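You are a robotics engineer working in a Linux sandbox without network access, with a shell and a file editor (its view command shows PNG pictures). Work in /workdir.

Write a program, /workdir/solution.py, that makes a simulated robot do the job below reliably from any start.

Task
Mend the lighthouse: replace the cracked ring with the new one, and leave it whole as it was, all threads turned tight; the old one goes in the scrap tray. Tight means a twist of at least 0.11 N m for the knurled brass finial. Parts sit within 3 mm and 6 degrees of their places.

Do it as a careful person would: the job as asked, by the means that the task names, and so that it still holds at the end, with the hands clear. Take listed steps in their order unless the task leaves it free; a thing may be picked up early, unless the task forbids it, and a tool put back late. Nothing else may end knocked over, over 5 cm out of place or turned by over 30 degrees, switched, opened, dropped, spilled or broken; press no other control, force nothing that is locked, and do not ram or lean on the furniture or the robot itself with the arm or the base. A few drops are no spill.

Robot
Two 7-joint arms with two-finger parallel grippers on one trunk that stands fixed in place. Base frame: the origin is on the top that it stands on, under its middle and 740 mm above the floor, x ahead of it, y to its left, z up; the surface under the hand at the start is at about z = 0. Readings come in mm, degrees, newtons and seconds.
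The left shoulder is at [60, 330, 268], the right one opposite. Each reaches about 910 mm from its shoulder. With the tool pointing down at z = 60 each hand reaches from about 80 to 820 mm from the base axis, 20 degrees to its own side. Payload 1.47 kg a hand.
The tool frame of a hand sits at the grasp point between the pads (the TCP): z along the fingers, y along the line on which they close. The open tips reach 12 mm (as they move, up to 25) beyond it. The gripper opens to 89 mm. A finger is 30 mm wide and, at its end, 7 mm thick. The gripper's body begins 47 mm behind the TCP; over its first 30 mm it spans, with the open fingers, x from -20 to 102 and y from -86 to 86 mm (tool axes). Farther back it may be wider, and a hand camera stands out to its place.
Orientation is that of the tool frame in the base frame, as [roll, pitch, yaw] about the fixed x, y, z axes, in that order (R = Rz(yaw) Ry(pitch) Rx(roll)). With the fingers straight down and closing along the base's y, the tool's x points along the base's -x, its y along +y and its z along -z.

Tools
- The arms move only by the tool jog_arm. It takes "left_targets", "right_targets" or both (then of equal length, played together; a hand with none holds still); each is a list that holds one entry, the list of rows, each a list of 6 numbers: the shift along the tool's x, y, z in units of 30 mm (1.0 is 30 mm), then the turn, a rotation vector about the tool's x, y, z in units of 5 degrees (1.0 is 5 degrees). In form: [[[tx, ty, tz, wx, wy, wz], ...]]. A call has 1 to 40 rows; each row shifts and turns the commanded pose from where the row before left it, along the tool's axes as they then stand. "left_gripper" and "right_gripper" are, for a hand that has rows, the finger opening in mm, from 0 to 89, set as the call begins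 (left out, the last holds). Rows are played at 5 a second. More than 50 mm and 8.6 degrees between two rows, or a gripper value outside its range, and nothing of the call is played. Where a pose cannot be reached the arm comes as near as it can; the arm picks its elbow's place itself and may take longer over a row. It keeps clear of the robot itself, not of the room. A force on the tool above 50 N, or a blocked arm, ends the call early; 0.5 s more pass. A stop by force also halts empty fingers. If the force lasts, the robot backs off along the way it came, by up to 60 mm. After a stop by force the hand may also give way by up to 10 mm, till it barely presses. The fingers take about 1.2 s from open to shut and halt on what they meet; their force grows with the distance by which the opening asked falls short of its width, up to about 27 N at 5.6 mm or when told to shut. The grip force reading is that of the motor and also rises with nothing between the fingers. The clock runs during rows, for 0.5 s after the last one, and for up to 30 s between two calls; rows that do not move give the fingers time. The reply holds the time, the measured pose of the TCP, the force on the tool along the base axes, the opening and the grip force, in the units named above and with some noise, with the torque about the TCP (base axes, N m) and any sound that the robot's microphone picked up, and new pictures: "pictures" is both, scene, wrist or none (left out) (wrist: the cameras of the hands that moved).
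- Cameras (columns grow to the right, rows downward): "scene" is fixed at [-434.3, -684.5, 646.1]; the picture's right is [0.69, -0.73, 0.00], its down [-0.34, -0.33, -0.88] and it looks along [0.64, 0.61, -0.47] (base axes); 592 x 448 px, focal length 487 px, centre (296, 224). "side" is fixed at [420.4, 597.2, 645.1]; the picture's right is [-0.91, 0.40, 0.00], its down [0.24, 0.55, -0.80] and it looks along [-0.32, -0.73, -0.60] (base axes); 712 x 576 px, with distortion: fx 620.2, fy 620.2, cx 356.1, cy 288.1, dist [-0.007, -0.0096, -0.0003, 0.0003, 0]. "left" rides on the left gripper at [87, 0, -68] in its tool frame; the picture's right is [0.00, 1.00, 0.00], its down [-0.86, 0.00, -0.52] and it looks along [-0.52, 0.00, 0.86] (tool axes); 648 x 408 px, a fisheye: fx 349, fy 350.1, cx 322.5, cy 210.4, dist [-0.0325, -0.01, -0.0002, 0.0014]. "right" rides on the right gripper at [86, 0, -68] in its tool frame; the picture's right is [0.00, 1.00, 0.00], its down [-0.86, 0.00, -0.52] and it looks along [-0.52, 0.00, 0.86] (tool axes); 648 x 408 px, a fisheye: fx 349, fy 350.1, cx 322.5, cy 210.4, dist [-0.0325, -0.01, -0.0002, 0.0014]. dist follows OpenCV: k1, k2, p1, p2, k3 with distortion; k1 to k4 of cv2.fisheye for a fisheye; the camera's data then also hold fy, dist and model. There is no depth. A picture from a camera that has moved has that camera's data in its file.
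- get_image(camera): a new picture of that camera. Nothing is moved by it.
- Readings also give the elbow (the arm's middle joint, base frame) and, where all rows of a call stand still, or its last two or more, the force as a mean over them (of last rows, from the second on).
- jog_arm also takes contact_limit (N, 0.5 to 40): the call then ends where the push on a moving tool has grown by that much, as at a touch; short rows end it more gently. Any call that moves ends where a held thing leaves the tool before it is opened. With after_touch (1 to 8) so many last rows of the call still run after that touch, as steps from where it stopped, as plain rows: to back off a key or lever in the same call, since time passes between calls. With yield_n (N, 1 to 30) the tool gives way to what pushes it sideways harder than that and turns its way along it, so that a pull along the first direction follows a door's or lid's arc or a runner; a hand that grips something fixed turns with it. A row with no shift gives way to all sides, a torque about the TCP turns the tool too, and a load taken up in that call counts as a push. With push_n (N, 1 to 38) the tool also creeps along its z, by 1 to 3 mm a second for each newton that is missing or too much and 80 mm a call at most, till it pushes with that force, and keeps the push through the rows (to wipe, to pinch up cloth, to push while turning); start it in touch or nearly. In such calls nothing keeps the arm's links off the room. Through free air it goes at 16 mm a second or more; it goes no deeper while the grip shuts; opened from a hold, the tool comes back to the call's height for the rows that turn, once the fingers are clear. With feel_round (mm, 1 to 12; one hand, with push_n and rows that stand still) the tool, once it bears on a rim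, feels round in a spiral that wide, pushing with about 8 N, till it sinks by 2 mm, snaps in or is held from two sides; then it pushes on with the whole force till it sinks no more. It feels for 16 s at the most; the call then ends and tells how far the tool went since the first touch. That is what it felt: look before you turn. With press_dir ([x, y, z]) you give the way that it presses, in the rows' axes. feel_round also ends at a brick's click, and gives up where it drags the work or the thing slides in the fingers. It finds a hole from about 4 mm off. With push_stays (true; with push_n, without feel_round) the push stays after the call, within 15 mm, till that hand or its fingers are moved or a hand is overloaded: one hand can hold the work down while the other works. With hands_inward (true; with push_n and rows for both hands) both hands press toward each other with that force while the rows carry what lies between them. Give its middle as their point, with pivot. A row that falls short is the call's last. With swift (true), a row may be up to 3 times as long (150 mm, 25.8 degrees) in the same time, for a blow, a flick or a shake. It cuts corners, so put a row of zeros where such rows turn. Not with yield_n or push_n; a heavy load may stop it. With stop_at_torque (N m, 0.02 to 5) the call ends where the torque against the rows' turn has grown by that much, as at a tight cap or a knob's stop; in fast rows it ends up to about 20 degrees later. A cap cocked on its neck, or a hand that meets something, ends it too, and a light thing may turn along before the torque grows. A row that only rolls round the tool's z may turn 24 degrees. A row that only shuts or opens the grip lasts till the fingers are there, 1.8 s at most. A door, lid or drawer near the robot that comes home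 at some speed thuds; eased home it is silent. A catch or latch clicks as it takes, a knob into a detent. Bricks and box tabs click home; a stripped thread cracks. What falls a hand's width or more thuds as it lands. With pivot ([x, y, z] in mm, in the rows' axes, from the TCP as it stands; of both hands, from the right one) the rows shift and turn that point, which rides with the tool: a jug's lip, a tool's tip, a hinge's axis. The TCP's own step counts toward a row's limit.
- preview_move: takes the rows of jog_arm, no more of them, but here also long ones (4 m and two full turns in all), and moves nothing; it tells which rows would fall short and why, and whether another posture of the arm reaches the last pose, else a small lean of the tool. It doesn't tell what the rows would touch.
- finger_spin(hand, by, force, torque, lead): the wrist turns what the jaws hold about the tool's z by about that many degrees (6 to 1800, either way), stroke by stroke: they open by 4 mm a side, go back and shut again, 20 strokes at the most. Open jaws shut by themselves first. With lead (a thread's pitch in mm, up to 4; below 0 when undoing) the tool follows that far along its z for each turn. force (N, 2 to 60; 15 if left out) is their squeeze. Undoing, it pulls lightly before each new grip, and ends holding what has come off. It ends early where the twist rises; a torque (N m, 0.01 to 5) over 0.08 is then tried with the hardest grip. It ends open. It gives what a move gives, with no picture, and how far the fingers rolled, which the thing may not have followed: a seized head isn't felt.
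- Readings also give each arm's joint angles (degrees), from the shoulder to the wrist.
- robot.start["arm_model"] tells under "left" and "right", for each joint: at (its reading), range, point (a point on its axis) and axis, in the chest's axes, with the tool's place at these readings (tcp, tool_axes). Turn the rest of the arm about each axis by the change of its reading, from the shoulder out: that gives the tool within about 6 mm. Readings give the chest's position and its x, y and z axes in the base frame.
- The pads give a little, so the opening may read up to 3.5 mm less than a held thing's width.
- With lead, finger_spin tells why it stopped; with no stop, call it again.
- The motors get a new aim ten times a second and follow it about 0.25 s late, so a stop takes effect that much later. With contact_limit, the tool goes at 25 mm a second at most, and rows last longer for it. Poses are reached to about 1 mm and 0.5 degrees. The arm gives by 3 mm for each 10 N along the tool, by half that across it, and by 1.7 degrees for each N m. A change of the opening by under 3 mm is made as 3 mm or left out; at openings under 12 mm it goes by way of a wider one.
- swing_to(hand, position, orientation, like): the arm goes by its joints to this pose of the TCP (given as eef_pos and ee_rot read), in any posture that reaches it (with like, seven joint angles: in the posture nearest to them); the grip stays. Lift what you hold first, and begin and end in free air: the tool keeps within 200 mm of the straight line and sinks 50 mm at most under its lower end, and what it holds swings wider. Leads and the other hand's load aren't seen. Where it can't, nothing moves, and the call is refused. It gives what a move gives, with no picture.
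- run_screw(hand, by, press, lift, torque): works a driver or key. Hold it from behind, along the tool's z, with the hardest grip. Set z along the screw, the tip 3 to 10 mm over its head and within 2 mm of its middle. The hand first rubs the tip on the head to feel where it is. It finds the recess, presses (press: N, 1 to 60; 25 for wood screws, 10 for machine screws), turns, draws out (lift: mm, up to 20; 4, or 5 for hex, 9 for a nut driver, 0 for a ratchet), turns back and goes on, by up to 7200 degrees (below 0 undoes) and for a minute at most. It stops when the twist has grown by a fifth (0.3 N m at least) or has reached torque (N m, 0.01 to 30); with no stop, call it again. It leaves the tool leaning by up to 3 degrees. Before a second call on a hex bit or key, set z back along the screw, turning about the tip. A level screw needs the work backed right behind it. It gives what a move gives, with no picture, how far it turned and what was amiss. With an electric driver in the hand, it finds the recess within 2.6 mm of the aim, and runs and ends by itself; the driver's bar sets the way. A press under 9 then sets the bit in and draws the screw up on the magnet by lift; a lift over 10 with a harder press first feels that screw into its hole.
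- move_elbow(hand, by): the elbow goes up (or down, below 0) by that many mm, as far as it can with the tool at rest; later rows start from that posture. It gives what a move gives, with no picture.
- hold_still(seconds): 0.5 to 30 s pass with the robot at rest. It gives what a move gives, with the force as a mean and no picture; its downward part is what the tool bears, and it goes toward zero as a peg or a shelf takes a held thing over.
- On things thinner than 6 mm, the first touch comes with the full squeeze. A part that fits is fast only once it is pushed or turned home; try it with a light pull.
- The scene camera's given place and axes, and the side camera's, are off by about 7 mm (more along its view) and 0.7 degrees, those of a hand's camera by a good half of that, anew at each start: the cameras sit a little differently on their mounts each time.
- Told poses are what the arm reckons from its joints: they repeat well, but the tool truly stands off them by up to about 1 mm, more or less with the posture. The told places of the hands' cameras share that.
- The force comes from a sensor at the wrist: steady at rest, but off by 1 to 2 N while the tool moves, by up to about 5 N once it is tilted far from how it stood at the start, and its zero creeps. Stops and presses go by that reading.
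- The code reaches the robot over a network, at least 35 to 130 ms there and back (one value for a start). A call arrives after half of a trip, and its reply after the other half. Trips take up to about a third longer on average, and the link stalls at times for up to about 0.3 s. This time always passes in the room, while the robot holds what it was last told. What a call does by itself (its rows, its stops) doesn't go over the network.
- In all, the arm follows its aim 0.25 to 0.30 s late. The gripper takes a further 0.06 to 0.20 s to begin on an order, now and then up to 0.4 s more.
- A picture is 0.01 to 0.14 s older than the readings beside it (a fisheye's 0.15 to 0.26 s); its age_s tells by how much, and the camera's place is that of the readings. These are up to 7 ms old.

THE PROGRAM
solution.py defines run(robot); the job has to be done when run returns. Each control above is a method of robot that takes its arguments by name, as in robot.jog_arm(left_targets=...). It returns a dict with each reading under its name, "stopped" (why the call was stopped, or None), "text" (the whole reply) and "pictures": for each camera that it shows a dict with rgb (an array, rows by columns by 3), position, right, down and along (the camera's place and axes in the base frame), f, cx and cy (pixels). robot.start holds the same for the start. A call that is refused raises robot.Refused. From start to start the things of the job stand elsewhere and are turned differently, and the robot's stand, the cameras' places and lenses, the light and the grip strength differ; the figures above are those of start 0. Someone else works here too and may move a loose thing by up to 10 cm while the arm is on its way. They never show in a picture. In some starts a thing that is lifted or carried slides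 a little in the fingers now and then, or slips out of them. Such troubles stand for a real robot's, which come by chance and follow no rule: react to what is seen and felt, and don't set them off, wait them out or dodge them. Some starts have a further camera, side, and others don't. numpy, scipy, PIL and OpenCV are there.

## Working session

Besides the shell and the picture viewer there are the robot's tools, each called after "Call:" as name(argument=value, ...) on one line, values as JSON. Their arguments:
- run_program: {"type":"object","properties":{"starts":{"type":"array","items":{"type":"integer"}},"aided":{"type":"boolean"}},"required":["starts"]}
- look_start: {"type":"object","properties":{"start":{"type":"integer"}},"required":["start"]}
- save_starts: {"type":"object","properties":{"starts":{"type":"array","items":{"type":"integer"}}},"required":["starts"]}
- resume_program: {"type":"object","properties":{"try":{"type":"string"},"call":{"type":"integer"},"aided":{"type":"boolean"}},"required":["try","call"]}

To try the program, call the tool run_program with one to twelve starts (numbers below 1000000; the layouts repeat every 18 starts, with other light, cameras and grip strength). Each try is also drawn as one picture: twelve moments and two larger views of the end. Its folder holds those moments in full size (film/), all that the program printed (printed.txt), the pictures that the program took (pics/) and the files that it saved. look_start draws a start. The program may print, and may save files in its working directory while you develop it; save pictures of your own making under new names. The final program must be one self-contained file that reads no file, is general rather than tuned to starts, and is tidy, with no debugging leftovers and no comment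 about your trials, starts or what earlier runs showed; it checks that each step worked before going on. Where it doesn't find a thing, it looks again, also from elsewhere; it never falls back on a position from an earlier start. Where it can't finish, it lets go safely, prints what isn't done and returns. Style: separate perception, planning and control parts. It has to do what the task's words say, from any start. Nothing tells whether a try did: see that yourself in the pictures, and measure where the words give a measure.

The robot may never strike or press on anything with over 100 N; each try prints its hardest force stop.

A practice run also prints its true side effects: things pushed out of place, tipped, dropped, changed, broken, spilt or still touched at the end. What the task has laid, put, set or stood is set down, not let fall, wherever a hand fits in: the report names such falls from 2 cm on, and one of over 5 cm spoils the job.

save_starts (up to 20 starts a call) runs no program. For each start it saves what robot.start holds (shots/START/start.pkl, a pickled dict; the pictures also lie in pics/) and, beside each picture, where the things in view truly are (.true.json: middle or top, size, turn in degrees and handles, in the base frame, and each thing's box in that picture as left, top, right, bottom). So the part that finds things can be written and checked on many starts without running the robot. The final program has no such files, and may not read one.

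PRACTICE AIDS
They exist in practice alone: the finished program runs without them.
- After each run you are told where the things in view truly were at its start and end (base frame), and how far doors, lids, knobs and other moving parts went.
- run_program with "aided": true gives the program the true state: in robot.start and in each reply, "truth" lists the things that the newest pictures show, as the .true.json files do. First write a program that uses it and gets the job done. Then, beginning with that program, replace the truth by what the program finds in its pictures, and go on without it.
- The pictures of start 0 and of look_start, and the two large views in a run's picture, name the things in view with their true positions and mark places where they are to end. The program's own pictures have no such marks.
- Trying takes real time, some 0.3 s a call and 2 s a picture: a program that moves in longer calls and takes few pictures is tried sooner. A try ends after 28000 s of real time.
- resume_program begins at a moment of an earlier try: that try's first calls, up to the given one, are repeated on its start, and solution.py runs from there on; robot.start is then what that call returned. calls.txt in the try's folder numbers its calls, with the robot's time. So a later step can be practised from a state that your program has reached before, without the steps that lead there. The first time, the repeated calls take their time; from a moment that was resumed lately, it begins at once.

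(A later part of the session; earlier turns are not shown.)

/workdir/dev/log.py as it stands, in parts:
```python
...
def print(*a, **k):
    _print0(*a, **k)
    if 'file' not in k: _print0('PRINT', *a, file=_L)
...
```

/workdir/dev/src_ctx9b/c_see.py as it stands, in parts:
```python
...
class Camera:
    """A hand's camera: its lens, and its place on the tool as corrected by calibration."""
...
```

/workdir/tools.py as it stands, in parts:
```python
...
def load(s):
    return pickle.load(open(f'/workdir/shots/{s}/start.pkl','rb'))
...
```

View /workdir/v/a.png

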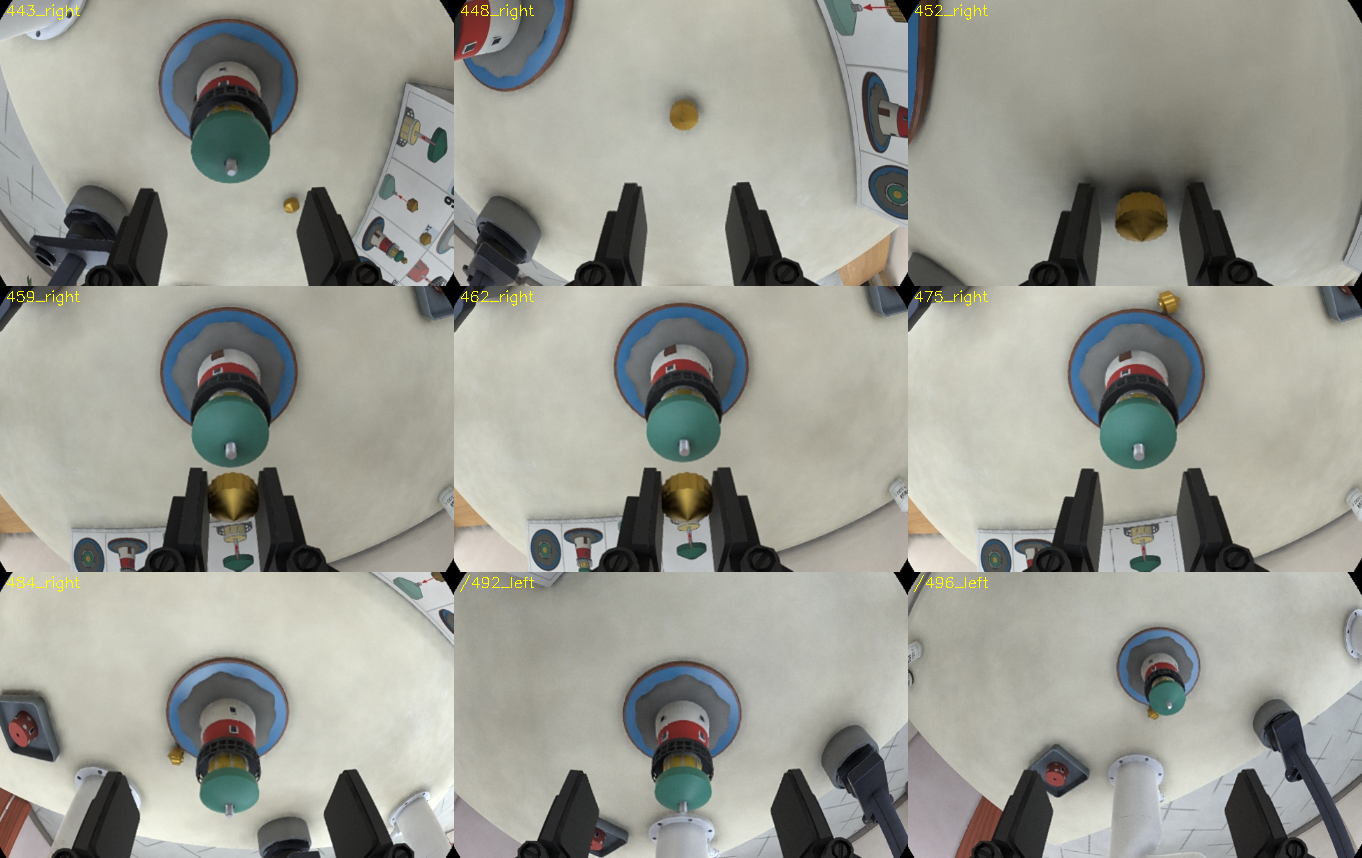

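```bash
cd /workdir && for r in runs/029* runs/03[03-7]*; do [ -f $r/log.txt ] || continue; awk -v r=${r#runs/} '/^STEP 10/{on=1} /^STEP 11/{on=0} on&&/held yellow/{h=$0} on&&/feel<slide/{z=$7; last=$0} on&&/roll<thread_on/{sub(/ *held yellow /,"",h); sub(/change \[[^]]*\] /,"",h); sub(/ yaw.*/,"",h); print r, h, "| z", z, "->", $7, "F", $12,$13,$14, ($0~/stopped/?"STOP":"")}' $r/log.txt; done | sed 's/  */ /g' | cut -c1-150
```

```text
029_start1 [ 0.2 -0. 27.3] 0.7 score 0.70 err [ 0.5 -0.3 0. ] tilt 0 | z 170.5] -> 169.5] F [2.7, 0.4, 0.3] 
029_start110 [-0.3 1.5 27.3] 1.3 score 0.78 err [-2. 1.8 0. ] tilt 2 | z 170.1] -> 169.6] F [-4.3, 1.3, -0.1] 
029_start116 [-0.1 1.4 27.3] 0.8 score 0.73 err [-0.5 0.7 0.2] tilt 1 | z 170.3] -> 169.5] F [-2.2, -2.6, 0.8] 
029_start118 [-0.2 0.1 27.8] 0.3 score 0.74 err [-0.6 -0. 0.4] tilt 0 | z 170.5] -> 170.0] F [-0.1, -4.0, -0.1] 
029_start120 [ 0.2 -0.2 28.4] 2.3 score 0.76 err [-3.4 0. -0.5] tilt 2 | z 171.5] -> 171.5] F [1.2, -4.1, -0.6] 
029_start123 [ 0.4 -0.1 27.6] 0.8 score 0.72 err [-0.3 -0.6 0.2] tilt 0 | z 170.5] -> 170.0] F [2.2, 1.5, 0.2] 
029_start124 [-0.4 0. 27.7] 1.6 score 0.74 err [-0.5 -0.3 0.2] tilt 1 | z 170.6] -> 170.2] F [-2.3, -1.0, 0.1] 
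029_start125 [-0.3 -0.7 27.1] 0.8 score 0.72 err [-1.2 -0.6 -0.2] tilt 0 | z 169.8] -> 169.5] F [2.0, 3.1, 0.3] 
029_start126 [-0.2 0. 28.1] 2.4 score 0.67 err [-0.4 -0.3 0.4] tilt 0 | z 171.0] -> 170.9] F [2.2, 1.0, 1.1] 
029_start127 [-0. -0.1 27.1] 0.4 score 0.72 err [-0.6 -0.5 -0.4] tilt 0 | z 169.7] -> 169.1] F [0.1, 0.2, -0.2] 
029_start128 [-0.1 1.8 27.3] 0.8 score 0.74 err [-1.7 2.2 -0.2] tilt 1 | z 170.2] -> 169.5] F [-2.8, 1.8, -0.2] 
029_start129 [ 0.7 0.6 27.7] 0.8 score 0.75 err [-1.2 0.7 -0.4] tilt 0 | z 170.6] -> 170.0] F [0.5, -2.9, -1.3] 
030_start130 [-0.1 0. 26.9] 0.2 score 0.76 err [-0.8 -0.2 -0.5] tilt 1 | z 169.9] -> 169.4] F [-0.1, 0.3, 1.2] 
030_start131 [-0.3 0. 28.3] 0.2 score 0.74 err [-0.4 0. 0.2] tilt 0 | z 171.2] -> 170.6] F [0.6, -0.1, 0.9] 
030_start133 [-0. -0. 27.2] 0.8 score 0.74 err [0.2 0.9 0.4] tilt 0 | z 169.9] -> 169.2] F [0.1, -0.4, -0.2] 
030_start134 [-0.3 -0.1 27.4] -1.2 score 0.72 err [ 0. -0.5 0.2] tilt 0 | z 170.1] -> 169.2] F [0.5, -0.1, 0.2] 
030_start135 [ 0.7 0.1 27.4] -0.0 score 0.74 err [-1. -0.7 0.3] tilt 1 | z 169.8] -> 169.2] F [3.1, 2.2, -0.1] 
030_start136 [ 0.1 0. 27.4] 0.8 score 0.73 err [-0.6 0.2 0.1] tilt 1 | z 170.2] -> 169.6] F [-0.2, 0.3, 0.2] 
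030_start137 [-0. -0. 27.8] 0.2 score 0.74 err [-0. 0.2 -0.6] tilt 0 | z 170.9] -> 170.3] F [0.0, -0.3, -0.3] 
030_start138 [-0.2 0. 27. ] 1.0 score 0.75 err [-0.3 0.7 -0.2] tilt 0 | z 169.7] -> 169.2] F [-0.4, -0.1, 0.2] 
030_start140 [ 0.1 0. 27.8] 0.3 score 0.72 err [ 0.2 -0.5 0. ] tilt 0 | z 170.5] -> 169.9] F [2.7, 0.5, 0.4] 
030_start146 [-0.4 0. 27.2] -0.0 score 0.72 err [ 0.2 -0.3 0.3] tilt 0 | z 169.8] -> 169.3] F [3.3, 0.5, -0.3] 
033_start145 [-0.2 -0. 27.8] 0.5 score 0.74 err [-0.5 -0.5 0. ] tilt 0 | z 170.9] -> 170.0] F [-1.9, -2.2, -0.2] 
033_start146 [ 0.6 0. 27.3] 0.7 score 0.71 err [ 0.6 -0.5 0.4] tilt 0 | z 170.0] -> 169.6] F [-2.5, -0.4, 0.8] 
033_start147 [-0.2 -0. 27.6] 1.2 score 0.68 err [ 0.1 0.1 -0.2] tilt 0 | z 170.2] -> 169.6] F [1.4, -2.4, 1.1] 
033_start149 [-0.1 -0. 27. ] 1.3 score 0.72 err [-0. -0.2 0.6] tilt 0 | z 169.8] -> 168.8] F [-0.9, -0.2, 0.2] 
033_start150 [-0.1 0. 27.4] -0.1 score 0.77 err [-0.1 -0.5 0.2] tilt 0 | z 170.5] -> 170.0] F [0.0, -0.2, 0.2] 
033_start151 [ 0.4 0. 27.2] 1.4 score 0.74 err [ 0.1 -0.7 0.1] tilt 0 | z 170.0] -> 169.8] F [2.4, 2.7, 0.7] 
034_start148 [ 0.2 0. 27.5] 0.4 score 0.71 err [-0.5 -0.2 0.1] tilt 1 | z 170.3] -> 169.8] F [3.7, 0.5, -0.2] 
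034_start151 [ 0.6 0.1 27.9] 1.2 score 0.72 err [ 1. 0.9 -0.3] tilt 0 | z 171.1] -> 170.4] F [2.2, 1.7, 0.3] 
034_start153 [ 0.2 0. 27.3] 0.1 score 0.76 err [ 0.3 -0.5 0.6] tilt 0 | z 170.1] -> 169.6] F [2.1, 1.4, 0.8] 
034_start154 [-0.1 0. 27.5] 0.1 score 0.75 err [-0.2 -0.1 -0. ] tilt 0 | z 170.5] -> 170.0] F [0.0, -2.7, 0.3] 
034_start155 [ 0.2 0. 26.9] 0.5 score 0.78 err [ 0.3 0.2 -0.1] tilt 1 | z 170.1] -> 169.6] F [-0.3, 0.6, 0.3] 
034_start157 [ 0.6 -0.2 28. ] 1.4 score 0.69 err [-0.6 0.1 -0.1] tilt 0 | z 170.7] -> 170.5] F [2.7, -0.4, -1.0] 
035_start148 [-0.3 -0.1 27.7] 0.3 score 0.67 err [ 0. -0.7 0.2] tilt 1 | z 170.5] -> 169.9] F [-3.0, 1.0, 0.4] 
035_start151 [-0.1 -0. 27.2] 0.2 score 0.73 err [-0.1 -0.5 0.5] tilt 0 | z 169.7] -> 169.3] F [2.1, 2.8, 0.1] 
035_start160 [-0.5 -0. 27.7] 0.9 score 0.78 err [-0.4 0.2 0.7] tilt 0 | z 170.5] -> 170.4] F [-1.1, -3.2, 0.0] 
035_start162 [-0.7 0.1 27.8] 1.0 score 0.66 err [ 0.4 -0.2 -0.5] tilt 1 | z 171.1] -> 170.8] F [5.2, -1.3, 1.4] 
035_start163 [ 0.1 -0. 27.3] 1.5 score 0.78 err [-0.6 0.5 0.6] tilt 1 | z 170.1] -> 169.7] F [0.9, -0.5, 0.9] 
036_start164 [ 0.9 0. 28.8] 2.7 score 0.77 err [ 0.4 -0.3 -0.5] tilt 2 | z 172.6] -> 172.2] F [0.0, 0.3, 0.3] 
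036_start165 [ 0.4 0.1 27. ] 1.1 score 0.68 err [-0. -0.2 0.5] tilt 0 | z 169.6] -> 168.7] F [0.3, 0.6, -0.4] 
036_start166 [-0.5 0.1 27.1] 0.0 score 0.78 err [ 0.6 -0.1 -0.1] tilt 0 | z 170.1] -> 169.6] F [-2.1, -2.5, -0.4] 
036_start167 [-0.6 0.1 26.7] 0.4 score 0.78 err [-0.3 0.1 0.6] tilt 0 | z 169.2] -> 168.8] F [1.2, -2.6, -2.3] 
036_start168 [-0.1 0. 27.2] 0.5 score 0.68 err [-0.6 0.3 -0.1] tilt 0 | z 170.1] -> 169.4] F [-0.4, -0.2, 0.0] 
036_start169 [-0.2 -0. 27.6] 0.3 score 0.78 err [ 0.2 -0.7 -0.1] tilt 1 | z 170.6] -> 170.0] F [-0.1, 0.2, -0.5] 
036_start170 [-0. -0.1 27.5] -1.0 score 0.69 err [-0.7 0. 0.1] tilt 1 | z 170.6] -> 169.9] F [-1.3, 1.6, -0.7] 
036_start171 [-0.2 0. 27.2] 0.3 score 0.75 err [-0.1 0.5 -0.1] tilt 0 | z 169.8] -> 169.1] F [0.5, -0.4, 0.2] 
036_start172 [ 0.2 0.1 27.1] 0.6 score 0.74 err [-0.3 0.5 -0.1] tilt 1 | z 169.9] -> 169.5] F [-2.0, -1.9, -0.6] 
036_start173 [-0.5 0. 27.3] 0.9 score 0.76 err [0.6 0.2 0.3] tilt 0 | z 170.4] -> 169.6] F [-2.8, -0.6, 0.7] 
036_start174 [ 0.8 0.1 27.6] 1.5 score 0.73 err [ 1.1 0.1 -0.9] tilt 0 | z 171.1] -> 170.7] F [4.2, -1.3, -0.4] 
036_start175 [-0.5 0.1 27.1] 1.4 score 0.75 err [-0.4 0.3 0.1] tilt 0 | z 170.1] -> 169.5] F [-2.3, -0.8, 1.3] 
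037_start147 [ 0.9 -0. 27.1] 2.1 score 0.68 err [ 0.5 0.2 -0.6] tilt 0 | z 170.7] -> 169.8] F [-0.1, 3.1, -0.8] 
037_start166 [ 0.6 0. 27.1] 0.3 score 0.75 err [ 0.8 -0.4 -0.1] tilt 0 | z 169.7] -> 169.1] F [1.7, 2.4, 0.0] 
037_start169 [-0.5 -0. 27. ] 0.3 score 0.81 err [-0.1 -0.6 0.6] tilt 0 | z 169.9] -> 169.2] F [-4.7, 0.9, 1.2] 
037_start176 [ 1.2 0. 28.1] 0.9 score 0.73 err [ 0.6 -0.3 -0.6] tilt 1 | z 171.8] -> 171.3] F [2.1, 1.9, 0.2] 
```

```bash
cd /workdir && cp solution.py dev/final_v1.py && cat > solution.py <<'EOF'
import numpy as np, cv2
def run(robot):
    def show(tag, r):
        p = robot.get_image(camera='right')
        T = {t['name']: t for t in p.get('truth') or []}
        f = T.get('knurled brass finial', {})
        print(tag, r['right_eef_pos'], r['right_ee_rot'], 'F', r['right_contact_force'], 'op', r['right_opening'], r['right_finger_force'], 'finial', f.get('centre'), 'tilt', f.get('tilt'), 'yaw', f.get('yaw'), r.get('stopped'))
    show('at 419', robot.start)
    S = [0.0] * 6
    for k in range(3):
        r = robot.jog_arm(right_targets=[[[0, 0, 0.5 / 9 / 30, 0, 0, 4.0]] * 3 + [S] * 2], stop_at_torque=0.1); show('roll', r)
    r = robot.jog_arm(right_targets=[[[0, 0, -1 / 30, 0, 0, 0]] * 6 + [S] * 2], contact_limit=3.0); show('pull', r)
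EOF
```

```text
(no output)
```

Call:
resume_program(try="038_start188", call=419, aided=true)

```text
start 188: the program ran to its end; ended at 729 s after 9 calls; force stops 0; side effects: mayak knob is still touched; picture: runs/039_start188/film.png
truly, at the start (base frame, mm): new ring middle [184.0, 237.0, 15.0], turned -43.0 degrees; railed gallery middle [240.0, 150.0, 92.0], turned -90.0 degrees; lighthouse lantern middle [240.0, 150.0, 103.0], turned -90.0 degrees; lighthouse roof middle [240.0, 150.0, 127.0], turned -90.0 degrees; knurled brass finial middle [240.0, 150.0, 148.0], turned -90.0 degrees; cracked ring middle [240.0, 150.0, 67.0], turned -90.0 degrees; mayak scrap top [175.0, 476.0, 4.0], turned -85.0 degrees; leaflet middle [534.0, -88.0, 133.0], turned -98.0 degrees; glue bottle middle [645.0, 550.0, 60.0], turned -90.0 degrees; scrap tray middle [175.0, 476.0, 13.0], turned -85.0 degrees; lighthouse rock middle [240.0, 150.0, 73.0], turned -90.0 degrees
truly, at the end (base frame, mm): new ring middle [240.0, 149.0, 67.0], turned 90.0 degrees; railed gallery middle [240.0, 150.0, 92.0], turned -93.0 degrees; lighthouse lantern middle [240.0, 150.0, 103.0], turned -90.0 degrees; lighthouse roof middle [240.0, 150.0, 127.0], turned -90.0 degrees; knurled brass finial middle [234.0, 152.0, 162.0], turned -93.0 degrees; cracked ring middle [174.0, 476.0, 19.0], turned 6.0 degrees; mayak scrap top [175.0, 476.0, 4.0], turned -85.0 degrees; lighthouse rock middle [240.0, 150.0, 73.0], turned -90.0 degrees; scrap tray middle [175.0, 476.0, 13.0], turned -85.0 degrees; leaflet middle [534.0, -88.0, 133.0], turned -98.0 degrees
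at 419 [234.3, 152.3, 175.4] [-179.9, 3.4, 159.7] F [0.2, -0.6, 0.2] op 22.8 17.9 finial [235.0, 152.0, 157.0] tilt 4 yaw 88.0 None
roll [234.1, 151.8, 175.5] [176.9, 1.9, 99.7] F [0.0, -0.5, 0.4] op 22.8 17.9 finial [235.0, 152.0, 157.0] tilt 5 yaw 27.0 None
roll [234.0, 152.0, 175.6] [177.2, -2.1, 40.0] F [-0.1, 1.2, 2.1] op 22.8 17.9 finial [235.0, 152.0, 157.0] tilt 3 yaw -33.0 None
roll [234.4, 152.0, 175.6] [180.0, -3.3, -20.6] F [-0.1, -0.3, 2.6] op 22.8 17.8 finial [236.0, 151.0, 157.0] tilt 1 yaw -94.0 None
pull [233.3, 152.1, 180.4] [180.0, -3.3, -20.3] F [0.2, 0.0, -0.6] op 22.8 17.6 finial [234.0, 152.0, 162.0] tilt 1 yaw -93.0 None
```

```bash
cd /workdir && cp dev/final_v1.py solution.py && cat runs/038_start188/pics/459_right.json; echo; ls runs/038_start188/pics/*right.png | head -14 | xargs -n1 basename | tr '\n' ' '; cat > dev/q44.py <<'EOF'
exec(open('/workdir/dev/q.py').read())
import json
D='/workdir/runs/038_start188/pics/'
s0=load(8); c0=Camera(s0['pictures']['right'],np.array(s0['right_eef_pos']),Rotation.from_euler('xyz',s0['right_ee_rot'],degrees=True).as_matrix())
def pic(n):
    j=json.load(open(D+f'{n:03d}_right.json')); j['rgb']=cv2.imread(D+f'{n:03d}_right.png')[:,:,::-1].copy()
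    A=np.array([j[k] for k in('right','down','along')]); fr=Rotation.from_matrix(np.linalg.solve(A,c0.told_axes)).as_matrix()
    return j,np.array(j['position'])-fr@c0.told_place,fr
ns=sorted(int(f[-13:-10]) for f in glob.glob(D+'*_right.png'))
for n in ns[:14]: print(n,pic(n)[1])
EOF
python3 dev/q44.py
```

```text
{"position": [161.1, 180.7, 266.4], "right": [0.3528, 0.9357, -0.0065], "down": [0.8025, -0.299, 0.5164], "along": [0.4813, -0.1874, -0.8563], "f": 349.0, "cx": 322.5, "cy": 210.4, "fy": 350.1, "dist": [-0.0325, -0.01, -0.0002, 0.0014], "model": "fisheye", "age_s": 0.222}
000_right.png 010_right.png 049_right.png 053_right.png 056_right.png 060_right.png 064_right.png 068_right.png 129_right.png 137_right.png 143_right.png 154_right.png 162_right.png 166_right.png 0 [462.83  -0.29 362.53]
10 [ 400.37 -359.73  400.76]
49 [238.55 145.97 306.59]
53 [338.52 161.94 200.4 ]
56 [240.42 146.2  199.82]
60 [238.44 146.13 199.96]
64 [239.12 146.5  199.96]
68 [240.25 146.04 197.26]
129 [300.06 -29.4  132.21]
137 [301.07 -28.93 133.11]
143 [241.56 149.87 194.53]
154 [201.75  -8.64 129.07]
162 [201.55  -8.47 129.39]
166 [241.48 150.05 208.61]
```

```bash
cd /workdir && ls && wc -l src/*.py && cat build.sh && cat src/f_job.py | sed -n 1,330p
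```

```text
build.sh
cx.sh
dev
lg.sh
pics
runs
shots
solution.py
src
start0
tools.py
v
   62 src/a_head.py
  202 src/b_models.py
  466 src/c_see.py
  456 src/d_plan.py
  197 src/e_arm.py
  548 src/f_job.py
 1931 total
#!/bin/bash
cd /workdir
python3 - "$@" <<'P'
import glob,sys
s='\n\n\n'.join(open(f).read().strip('\n') for f in sorted(glob.glob('src/[a-z]_*.py')))+'\n'
for extra in sys.argv[1:]: s+=open(f'dev/{extra}.py').read()
open('solution.py','w').write(s)
compile(s,'solution.py','exec')
print(len(s.split('\n')),'lines')
P
# ======================================================================================
# Control: the job
# ======================================================================================

SEEN, SURE = 0.2, 0.55        # agreements: enough where a thing is expected, and where it is not
ATTEMPTS = 8                  # for each step
NUDGES = np.vstack([np.zeros((2, 3)), circle(1.0, n=4), circle(2.2, n=6), circle(4.0, n=10)])
WRINGING = ((0.09, 45), (0.125, 21), (0.15, 15), (0.15, 15))    # N m, and the turn within which each is due


class Job:
    """Does the steps in their order. Each step looks, acts and checks, and can be taken up again."""

    def __init__(self, robot):
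        self.setbacks = (Trouble, robot.Refused, ValueError, cv2.error)     # the last two from fits to poor pictures
        self.arms = [Arm(robot, side) for side in SHOULDERS]
        self.scene = Scene()
        self.planner = Planner(self.scene, self.arms, self.can_do)
        self.window_yaw = None    # of the cracked ring as it sat
        self.reseated = []        # parts that were taken off again because they sat high
        self.tight = False

    def steps(self):
        scene = self.scene
        return [(self.survey,)] \
            + [(self.bring, part, 'table') for part in reversed(scene.upper)] \
            + [(self.bring, scene.old, 'tray')] \
            + [(self.bring, part, 'rod') for part in [scene.new] + scene.upper] \
            + [(self.tighten,), (self.check_scrap,)]

    def attempt(self, step, *arguments):
        for _ in range(ATTEMPTS):
            try:
                self.back_off()
                return step(*arguments)
            except self.setbacks as trouble:
                print(f'Trying again: {trouble}.')
        raise Trouble('a step failed too often')

    def unfinished(self):
        scene = self.scene
        wanted = [(scene.old, 'tray', 'in the scrap tray')] \
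            + [(part, 'rod', 'on the lighthouse') for part in [scene.new] + scene.upper]
        return [f'the {part.name} is not {words}' for part, where, words in wanted if part.where != where] \
            + ([] if self.tight else ['the finial has not been tightened'])

    # ---- moving about

    def rest(self, arm):
        goal = self.planner.resting(arm)
        if np.linalg.norm(arm.origin - goal.point) > 10 or abs(arm.stance.az - goal.az) > 10:
            routes = list(self.planner.routes(arm, goal))
            arm.go(next(filter(arm.reaches, routes), routes[0]))
            arm.lift_elbow()

    def make_way_for(self, arm):
        for other in self.arms:
            if other is not arm:
                self.rest(other)

    def can_do(self, visit):
        self.make_way_for(visit.arm)
        stances = self.planner.route(visit.arm, visit.ready) + visit.stances()[1:]
        return visit.arm.reaches(stances + [stances[-1].at_height(max(LOW_WAY, visit.ready.point[2]))])

    @contextmanager
    def trying(self, visit):
        """Remember the visit if it goes wrong, so that the planner looks for another way."""
        self.planner.failed.append(visit)
        yield
        self.planner.failed.pop()

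    def travel(self, visit, opening=None):
        self.make_way_for(visit.arm)
        with self.trying(visit):
            visit.arm.go(self.planner.route(visit.arm, visit.ready), None if visit.arm.part else opening)
        visit.arm.lift_elbow()

    def back_off(self):
        """Bring a hand that is in among things back to free air; it lets go of what it has not taken."""
        for arm in self.arms:
            if arm.way_out is not None:
                if arm.part is None:
                    arm.set_fingers(max(arm.opening + 12, 36))
                self.come_out(arm)

    def come_out(self, arm):
        if arm.part and gap(arm.origin, self.scene.rock.place) < 25:
            arm.relieve()
            if not arm.slide(arm.way_out.point[2], 5.0):
                raise Trouble(f'the {arm.part.name} does not come off the rod')
        elif arm.part:
            arm.go([arm.stance.at_height(arm.way_out.point[2])])
        else:
            arm.go([replace(arm.stance, point=arm.way_out.point)])
        arm.way_out = None

    # ---- looking

    def look(self, arm):
        """A new picture; the hold of a held part is read from it, and the part is then left out."""
        view = arm.look()
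        if arm.part:
            hold, score = fit_held(view, arm.hold)
            if score > 0.3:
                arm.hold = hold
            view.hide(arm.part.shape, *arm.hold.pose(view.origin, view.frame))
        elif arm.origin[2] > 150:
            self.scene.table.add(view)
        return view

    def locate(self, view, thing, reach=16.0):
        """Renew the place of a thing from a picture that should show it; returns how far it has moved."""
        yaws = thing.yaw + np.arange(-30, 31, 10) if thing.lean % 180 else None
        seen = fit_resting([view], thing.shape, thing.place, reach, thing.lean, yaws)
        moved = gap(seen.place, thing.place)
        if seen.score < (SEEN if moved < 3 else SURE):
            if cover(view, thing.shape, thing.place) > 0.7 or hidden(view.position, thing.place):
                return 0.0
            thing.where = 'lost'
            raise Trouble(f'the {thing.name} is not where it was')
        thing.place, thing.yaw = seen.place, seen.yaw
        return moved

    def find(self, thing, views=()):
        """Look from one place after another till two pictures from different sides agree on the thing."""
        around = [] if thing.place is None else [thing.place + 70 * heading(a) for a in (0, 120, 240)]
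        spots = [(spot, []) for spot in around + [at((300, y), 0) for y in (0, 260, -260, 520, -520)]]
        views, hints = list(views), []
        others = self.scene.blocks([thing] + ([] if thing.kind is None else [self.scene.tray]))
        rests = thing.kind.rests if thing.shaken else [0]
        for _ in range(16):
            while spots and not views:
                spot, eyes = spots.pop(0)
                visit = self.planner.lookout(self.arms, spot, HIGH_WAY, eyes=eyes)
                if visit:
                    self.travel(visit, 89)
                    views.append(self.look(visit.arm))
            if not views:
                break
            view, doubts = views.pop(0), []
            for seen in search(view, thing.shape, rests):
                if seen.score < SURE or hidden(view.position, seen.place, others):
                    continue
                eyes = [eye for place, eye in hints if gap(seen.place, place) < 35]
                if any(parallax(seen.place, view.position, eye) > 10 for eye in eyes):
                    thing.where = 'tray' if self.scene.in_tray(seen.place) else 'table'
                    thing.place = at(seen.place, TRAY_FLOOR if thing.where == 'tray' else 0)
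                    thing.yaw, thing.lean = seen.yaw, seen.lean
                    return
                hints.append((seen.place, view.position))
                doubts.append((seen.place, eyes + [view.position]))
            spots = doubts + spots
        raise Trouble(f'the {thing.name} is nowhere to be seen')

    def find_on_rod(self, part):
        """Whether a part that went missing over the rod has slid down it."""
        rock = self.scene.rock
        if part.kind is None or part.place is None or gap(part.place, rock.place) > 25:
            return False
        for view in self.close_views(self.arms, rock.place, 200, 2):
            self.locate(view, rock)
            if fit_on_rod(view, part.shape, rock.place, part.kind.seat).score > 0.35:
                part.where, part.shaken = 'rod', False
                return True
        return False

    def close_views(self, arms, place, z, count):
        """Pictures of a place from one side after another."""
        eyes = []
        while len(eyes) < count:
            visit = self.planner.lookout(arms, place, z, (35, 70), eyes)
            if visit is None:
                return
            self.travel(visit, 89)
            eyes.append(visit.eye)
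            yield self.look(visit.arm)

    def inspect(self, part):
        """See which way up a part lies that may have tipped over."""
        visit = self.planner.lookout(self.arms, part.place, 120, (35, 70))
        if visit is None:
            raise Trouble(f'no hand gets near the {part.name}')
        self.calibrate(visit.arm)
        views = list(self.close_views([visit.arm], part.place, 120, 3))
        seen = fit_any_rest(views, part.shape, part.place, 20, part.kind.rests) if views else None
        if seen is None or seen.score < SEEN:
            part.where = 'lost'
            self.scene.shunned.append(Block(part.place, 20, 30))
            raise Trouble(f'the {part.name} does not show from close by')
        part.place, part.yaw, part.lean, part.shaken = seen.place, seen.yaw, seen.lean, bool(seen.lean)

    def recover(self, thing):
        if not self.find_on_rod(thing):
            self.find(thing)
            if thing.shaken:
                self.inspect(thing)

    def survey(self):
        """Bring both hands to rest and find the lighthouse, the tray and the new ring."""
        scene = self.scene
        leftward = sum(arm.origin[1] for arm in self.arms) > 0
        for arm in self.arms if leftward else self.arms[::-1]:
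            self.rest(arm)
        views = [self.look(arm) for arm in self.arms]
        for thing in (scene.rock, scene.tray, scene.new):
            if thing.where == 'lost':
                self.find(thing, views)
        visit = self.planner.lookout(self.arms, scene.rock.place, HIGH_WAY)
        if visit:
            self.travel(visit)
            self.locate(self.look(visit.arm), scene.rock, 30)

    def calibrate(self, arm):
        """Find how the hand's camera sits on its mount, from pictures of the lighthouse from all sides."""
        if arm.camera.calibrated:
            return
        rock, visit = self.scene.rock, self.planner.sweep([arm], +1)
        first = visit.ready.at_height(200)
        stops = [self.planner.lookout([arm], rock.place, z, (aside,)) for z, aside in ((310, 0), (200, 100))] \
            + [replace(visit, ready=replace(first, az=first.az + share * visit.sweep)) for share in (0, 1, 0.5)]
        views = []
        for stop in filter(None, stops):
            self.travel(stop, 89)
            views.append(self.look(arm))
        stack = [part.kind for part in self.scene.stack()]
        rock.where = 'lost'       # it is searched for anew if the pictures do not bear it out
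        rock.place = calibrate(views, rock.place, stack[-2:] if FINIAL in stack else stack[-1:])
        rock.where = 'table'

    def read_windows(self, ring):
        """The yaw of a ring's windows, from as many sides as it takes to be sure."""
        votes, on_rod = np.zeros(90), ring.where == 'rod'
        for view in self.close_views(self.arms, self.scene.place_of(ring), 185 if on_rod else 130, 4):
            self.locate(view, self.scene.rock if on_rod else ring)
            votes += window_votes(view, self.scene.place_of(ring))
            if window_yaw(votes) is not None:
                return window_yaw(votes)
        print(f'The windows of the {ring.name} could not be made out.')
        return 0.0

    # ---- taking and putting

    def holding(self):
        """The arm that holds a part, or None."""
        return next((arm for arm in self.arms if arm.part), None)

    def bring(self, part, where):
        """Get a part onto the table, into the tray or onto the rod, from wherever it is."""
        scene = self.scene
        for _ in range(16):
            if part.where == where:
                return
            arm = self.holding()
            lost = [thing for thing in [scene.rock, scene.tray] + scene.parts if thing.where == 'lost']
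            if arm and (arm.part is not part or where == 'table'):
                self.deliver(arm, 'table')
            elif lost:
                self.recover(lost[0])
            elif arm:
                self.deliver(arm, where)
            elif not self.fetch(part, where):
                self.make_room(part)
        raise Trouble(f'the {part.name} has not got to its place')

    def make_room(self, part):
        """Move away one of the loose parts that keep the fingers from this one, which may have leant on it."""
        if not any(self.fetch(other, 'table') for other in self.scene.neighbours(part)):
            raise Trouble(f'no hand can get at the {part.name}')
        self.deliver(self.holding(), 'table')
        if part.shaken:
            self.inspect(part)

    def fetch(self, part, where):
        """Take a part that is to go there; tells whether a hand could get at it."""
        scene = self.scene
        if part is scene.old and self.window_yaw is None:
            self.window_yaw = self.read_windows(part)
        visit, relaying = self.planner.pick(part, where)
        if visit and part is scene.new and where == 'rod' and not relaying:
            part.twist = self.read_windows(part) - self.window_yaw
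            visit, relaying = self.planner.pick(part, where)
        if visit is None:
            return False
        self.calibrate(visit.arm)
        visit.arm.relaying = relaying
        with self.trying(visit):
            self.take(visit, part)
        return True

    def deliver(self, arm, where):
        """Put the held part there, or else on the table to be taken anew."""
        part = arm.part
        visit = None if where == 'table' or arm.relaying else self.planner.put(arm, part, where)
        if visit is None:
            part.relays += where != 'table'
            visit, where = self.planner.park(arm, part, for_both=where != 'table'), 'table'
        with self.trying(visit):
            if where == 'rod':
                self.thread_on(visit)
            else:
                self.set_down(visit, where)

    def sight(self, view, part):
        """Where a part that is about to be taken stands. Glare may hide one on the rod; the fingers will tell."""
        if part.where != 'rod':
            self.locate(view, part)
            return part.place
        self.locate(view, self.scene.rock)
        seen = fit_on_rod(view, part.shape, self.scene.rock.place, part.kind.seat)
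        high = seen.score > SEEN and seen.place[2] > part.kind.seat + 1.5
        return at(self.scene.rock.place, seen.place[2] if high else part.kind.seat)

    def missed(self, part):
        """Note that a part is not where or not as the fingers expected it."""
        part.where, part.place, part.shaken = 'lost', at(self.scene.place_of(part), 0), True
        return Trouble(f'the fingers missed the {part.name}')

    def take(self, visit, part):
        """Go down round a part, grip it and lift it clear."""
        arm, kind = visit.arm, part.kind
        self.travel(visit, kind.width + kind.spare)
        place = self.sight(self.look(arm), part)
        if gap(place, visit.place) > 25:
            raise Trouble(f'the {part.name} has been moved')
        visit = make_visit(arm, place, part.where, visit.hold, visit.goal.az, visit.sweep)
        self.go_in(visit)
        if part.where != 'rod':
            self.locate(self.look(arm), part, 8)
            place = part.place
```

```bash
cd /workdir && sed -n 330,548p src/f_job.py
```

```text
            place = part.place
        if visit.sweep:
            hold = self.unscrew(visit)
        else:
            arm.trim(visit.hold.stance(place, visit.goal.az))
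            hold = visit.hold.taken(place, arm.origin, arm.frame)
            if not arm.shut_on(kind):
                raise self.missed(part)
        arm.part, arm.hold, arm.taken_at = part, hold, arm.stance.az
        part.where, part.lean = 'hand', 0.0
        self.come_out(arm)

    @staticmethod
    def go_in(visit):
        """From ready to the goal, slowly wherever the hand may touch something."""
        arm = visit.arm
        arm.trim(visit.ready, 2.0)
        arm.way_out = visit.ready
        if arm.feel(visit.goal) and arm.origin[2] > visit.goal.point[2] + 2.5:
            raise Trouble('the hand touched something on its way down')

    def let_go(self, arm, where, wider):
        arm.set_fingers(arm.part_with(where).kind.width + wider)
        self.come_out(arm)

    def set_down(self, visit, where):
        """Stand the held part on the table or in the tray."""
        arm, part, scene, place = visit.arm, visit.arm.part, self.scene, visit.place
        self.travel(visit)
        view = self.look(arm)
        if where == 'tray':
            if self.locate(view, scene.tray, 24) > 30:
                raise Trouble('the tray has been moved')
            place = at(scene.tray.place, TRAY_FLOOR)
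        elif shows_something(view, place, 50):
            scene.shunned.append(Block(place, 30, 30))
            raise Trouble('the spot on the table is taken')
        visit = make_visit(arm, place, where, arm.hold, visit.goal.az)
        self.go_in(replace(visit, goal=visit.goal.shifted((15 if part.shaken else 7) * UP)))
        if not arm.feel(visit.goal.shifted(-8 * UP), 1.2, 2.5):
            raise Trouble(f'the {part.name} met nothing to stand on')
        arm.relieve()
        self.let_go(arm, where, 11 if where == 'tray' else 16)
        if part.shaken:
            part.where = 'lost'
        else:
            self.locate(self.look(arm), part)

    def thread_on(self, visit):
        """Lower the held part over the rod onto its seat; the finial is screwed down."""
        arm, part = visit.arm, visit.arm.part
        self.travel(visit)
        if not any(self.enter(visit, nudge) for nudge in NUDGES):
            raise Trouble(f'the {part.name} does not go onto the rod')
        if visit.sweep:
            arm.part_with('rod')
            arm.roll(visit.sweep, THREAD_PITCH * visit.sweep / 360, stop_at_torque=0.1)
            arm.set_fingers(FINIAL.width + 13)
            self.come_out(arm)
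            return
        seated = arm.height_for(part.kind.seat)
        if arm.slide(seated - 6, 1.2, 6.0) or arm.origin[2] > seated + 4:
            raise Trouble(f'the {part.name} does not come down on its seat')
        self.let_go(arm, 'rod', part.kind.spare)
        if self.sight(self.look(arm), part)[2] > part.kind.seat + 3 and part not in self.reseated:
            self.reseated.append(part)
            self.fetch(part, 'rod')
            raise Trouble(f'the {part.name} did not look seated')

    def enter(self, visit, nudge):
        """Try to get the held part over the rod, this far beside the aim; tells whether it went on."""
        arm, part = visit.arm, visit.arm.part
        if not nudge.any():
            self.aim(arm, part, visit.goal.az)
        above = arm.hold.stance(at(self.scene.rock.place + nudge, ROD_TOP + 5), visit.goal.az)
        arm.way_out = above.shifted(19 * UP)
        arm.trim(above)
        arm.slide(arm.height_for(ROD_TOP - 12), 1.2, 4.0)
        depth = arm.height_for(ROD_TOP) - arm.origin[2]
        if visit.sweep:
            entered = depth > 1.5
        else:
            entered = depth > 8 and arm.slide(arm.height_for(part.kind.seat + 7), 5.0)
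        if not entered:
            self.come_out(arm)
        return entered

    def aim(self, arm, part, az):
        """Hover over the rod till a picture shows the held part upright above it."""
        for _ in range(3):
            self.locate(self.look(arm), self.scene.rock)
            if arm.relaying:
                raise Trouble(f'the {part.name} has slid in the fingers')
            ready = make_visit(arm, self.scene.seat(part), 'rod', arm.hold, az).ready
            if gap(ready.point, arm.origin) < 4 and abs(ready.tilt - arm.stance.tilt) < 3:
                return
            arm.go([ready])

    def check_scrap(self):
        """See that the cracked ring still lies in the tray."""
        scene = self.scene
        self.bring(scene.old, 'tray')
        visit = self.planner.lookout(self.arms, scene.tray.place, LOW_WAY)
        if visit:
            self.travel(visit, 89)
            view = self.look(visit.arm)
            if min(cover(view, thing.shape, thing.place) for thing in (scene.tray, scene.old)) < 0.4:
                scene.tray.where = scene.old.where = 'lost'
                raise Trouble('the tray or the cracked ring has been moved')

    # ---- the finial

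    def roll_back(self, arm, goal):
        """Let go of the finial and bring the open hand round to where the next stroke begins."""
        if arm.opening < FINIAL.width + 8 or abs(goal.az - arm.stance.az) > 3:
            rise = goal.point[2] - arm.origin[2] + arm.push[2] / PUSH_STIFFNESS
            arm.roll(goal.az - arm.stance.az, rise, FINIAL.width + 12)
        arm.trim(goal, 1.1)

    def stroke(self, arm, angle, **settings):
        """Grip the finial and turn it, never pulling, which would turn the lighthouse along.

        Tells whether a stop ended the turn.
        """
        stopped = arm.roll(angle, min(0.0, THREAD_PITCH * angle / 360), 0, **settings)
        if not arm.grips(FINIAL):
            arm.set_fingers(0)
        if not arm.grips(FINIAL):
            raise self.missed(self.scene.finial)
        return stopped

    @staticmethod
    def centred(arm, goal):
        """A hand that turns off the rod's axis is pulled aside by twice its error; this makes up for it."""
        pulled = np.hypot(*arm.push[:2]) > 1.5
        return goal.shifted(at(arm.origin - goal.point, 0) / 2) if pulled else goal

    def unscrew(self, visit):
        """Undo the finial stroke by stroke till it can be lifted; returns its hold."""
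        arm, goal = visit.arm, visit.goal
        lead = THREAD_PITCH * visit.sweep / 360
        for z in visit.place[2] + np.arange(0, 9.5, lead):
            self.roll_back(arm, goal.at_height(min(z, THREAD_START) + FINIAL.grip[1]))
            self.stroke(arm, visit.sweep)
            goal = self.centred(arm, goal)
            if z + lead > THREAD_START - 0.1:
                arm.set_fingers(FINIAL.squeeze)
                arm.relieve()
                hold = visit.hold.taken(at(goal.point, THREAD_START), arm.origin, arm.frame)
                if arm.slide(arm.origin[2] + 7, 1.0, 4.0):
                    return hold
        raise Trouble('the finial does not come off')

    def tighten(self):
        """Run the finial down its thread till it bears, then turn it tight."""
        scene, finial = self.scene, self.scene.finial
        self.bring(finial, 'rod')
        if scene.rock.where == 'lost':
            self.find(scene.rock)
        visit = self.planner.sweep([arm for arm in self.arms if arm.camera.calibrated], -1)
        arm = visit.arm
        self.travel(visit, FINIAL.width + 12)
        self.sight(self.look(arm), finial)
        visit = make_visit(arm, scene.seat(finial) - UP, 'rod', visit.hold, visit.goal.az, visit.sweep)
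        self.go_in(visit)
        goal, twist, turns = visit.goal, 0.0, 0.0
        while turns < 8 and not twist:
            self.roll_back(arm, goal)
            bears = self.stroke(arm, visit.sweep, stop_at_torque=0.06)
            turns += max(goal.az - arm.stance.az, 45) / 360
            if bears:
                twist = self.wring(arm, goal)
            else:
                goal = self.centred(arm, goal)
        arm.set_fingers(FINIAL.width + 12)
        self.come_out(arm)
        if self.sight(self.look(arm), finial)[2] > FINIAL.seat + 2.5:
            raise Trouble('the finial has not come down on the roof')
        if twist <= TIGHT:
            raise Trouble('the finial does not get tight')
        print(f'The finial bore a twist of {twist} N m.')
        self.tight = True

    def wring(self, arm, goal):
        """Turn the finial on slowly against rising torques; returns the greatest that it bore."""
        borne = 0.0
        for torque, angle in WRINGING:
            self.roll_back(arm, goal)
            if not self.stroke(arm, -angle, step=1.5, stop_at_torque=torque):
                return borne
            borne = torque
        # The hand springs back after a stop, so the last turn has none.
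        self.roll_back(arm, goal)
        self.stroke(arm, -10, step=2.5)
        return borne

    def wind_up(self):
        """Set down whatever a hand still holds and bring both hands clear."""
        for arm in self.arms:
            try:
                if arm.part and arm.way_out and gap(arm.origin, self.scene.rock.place) < 25:
                    self.let_go(arm, 'rod', arm.part.kind.spare)
                if arm.part:
                    self.attempt(self.bring, arm.part, 'table')
                self.attempt(self.rest, arm)
            except self.setbacks as trouble:
                print(f'The {arm.side} hand could not be brought to rest: {trouble}.')


def run(robot):
    job = Job(robot)
    try:
        for step in job.steps():
            job.attempt(*step)
    except Trouble as trouble:
        print(f'Giving up: {trouble}.')
    job.wind_up()
    missing = job.unfinished()
    print('Not done: ' + '; '.join(missing) + '.' if missing else 'The lighthouse is mended.')
```

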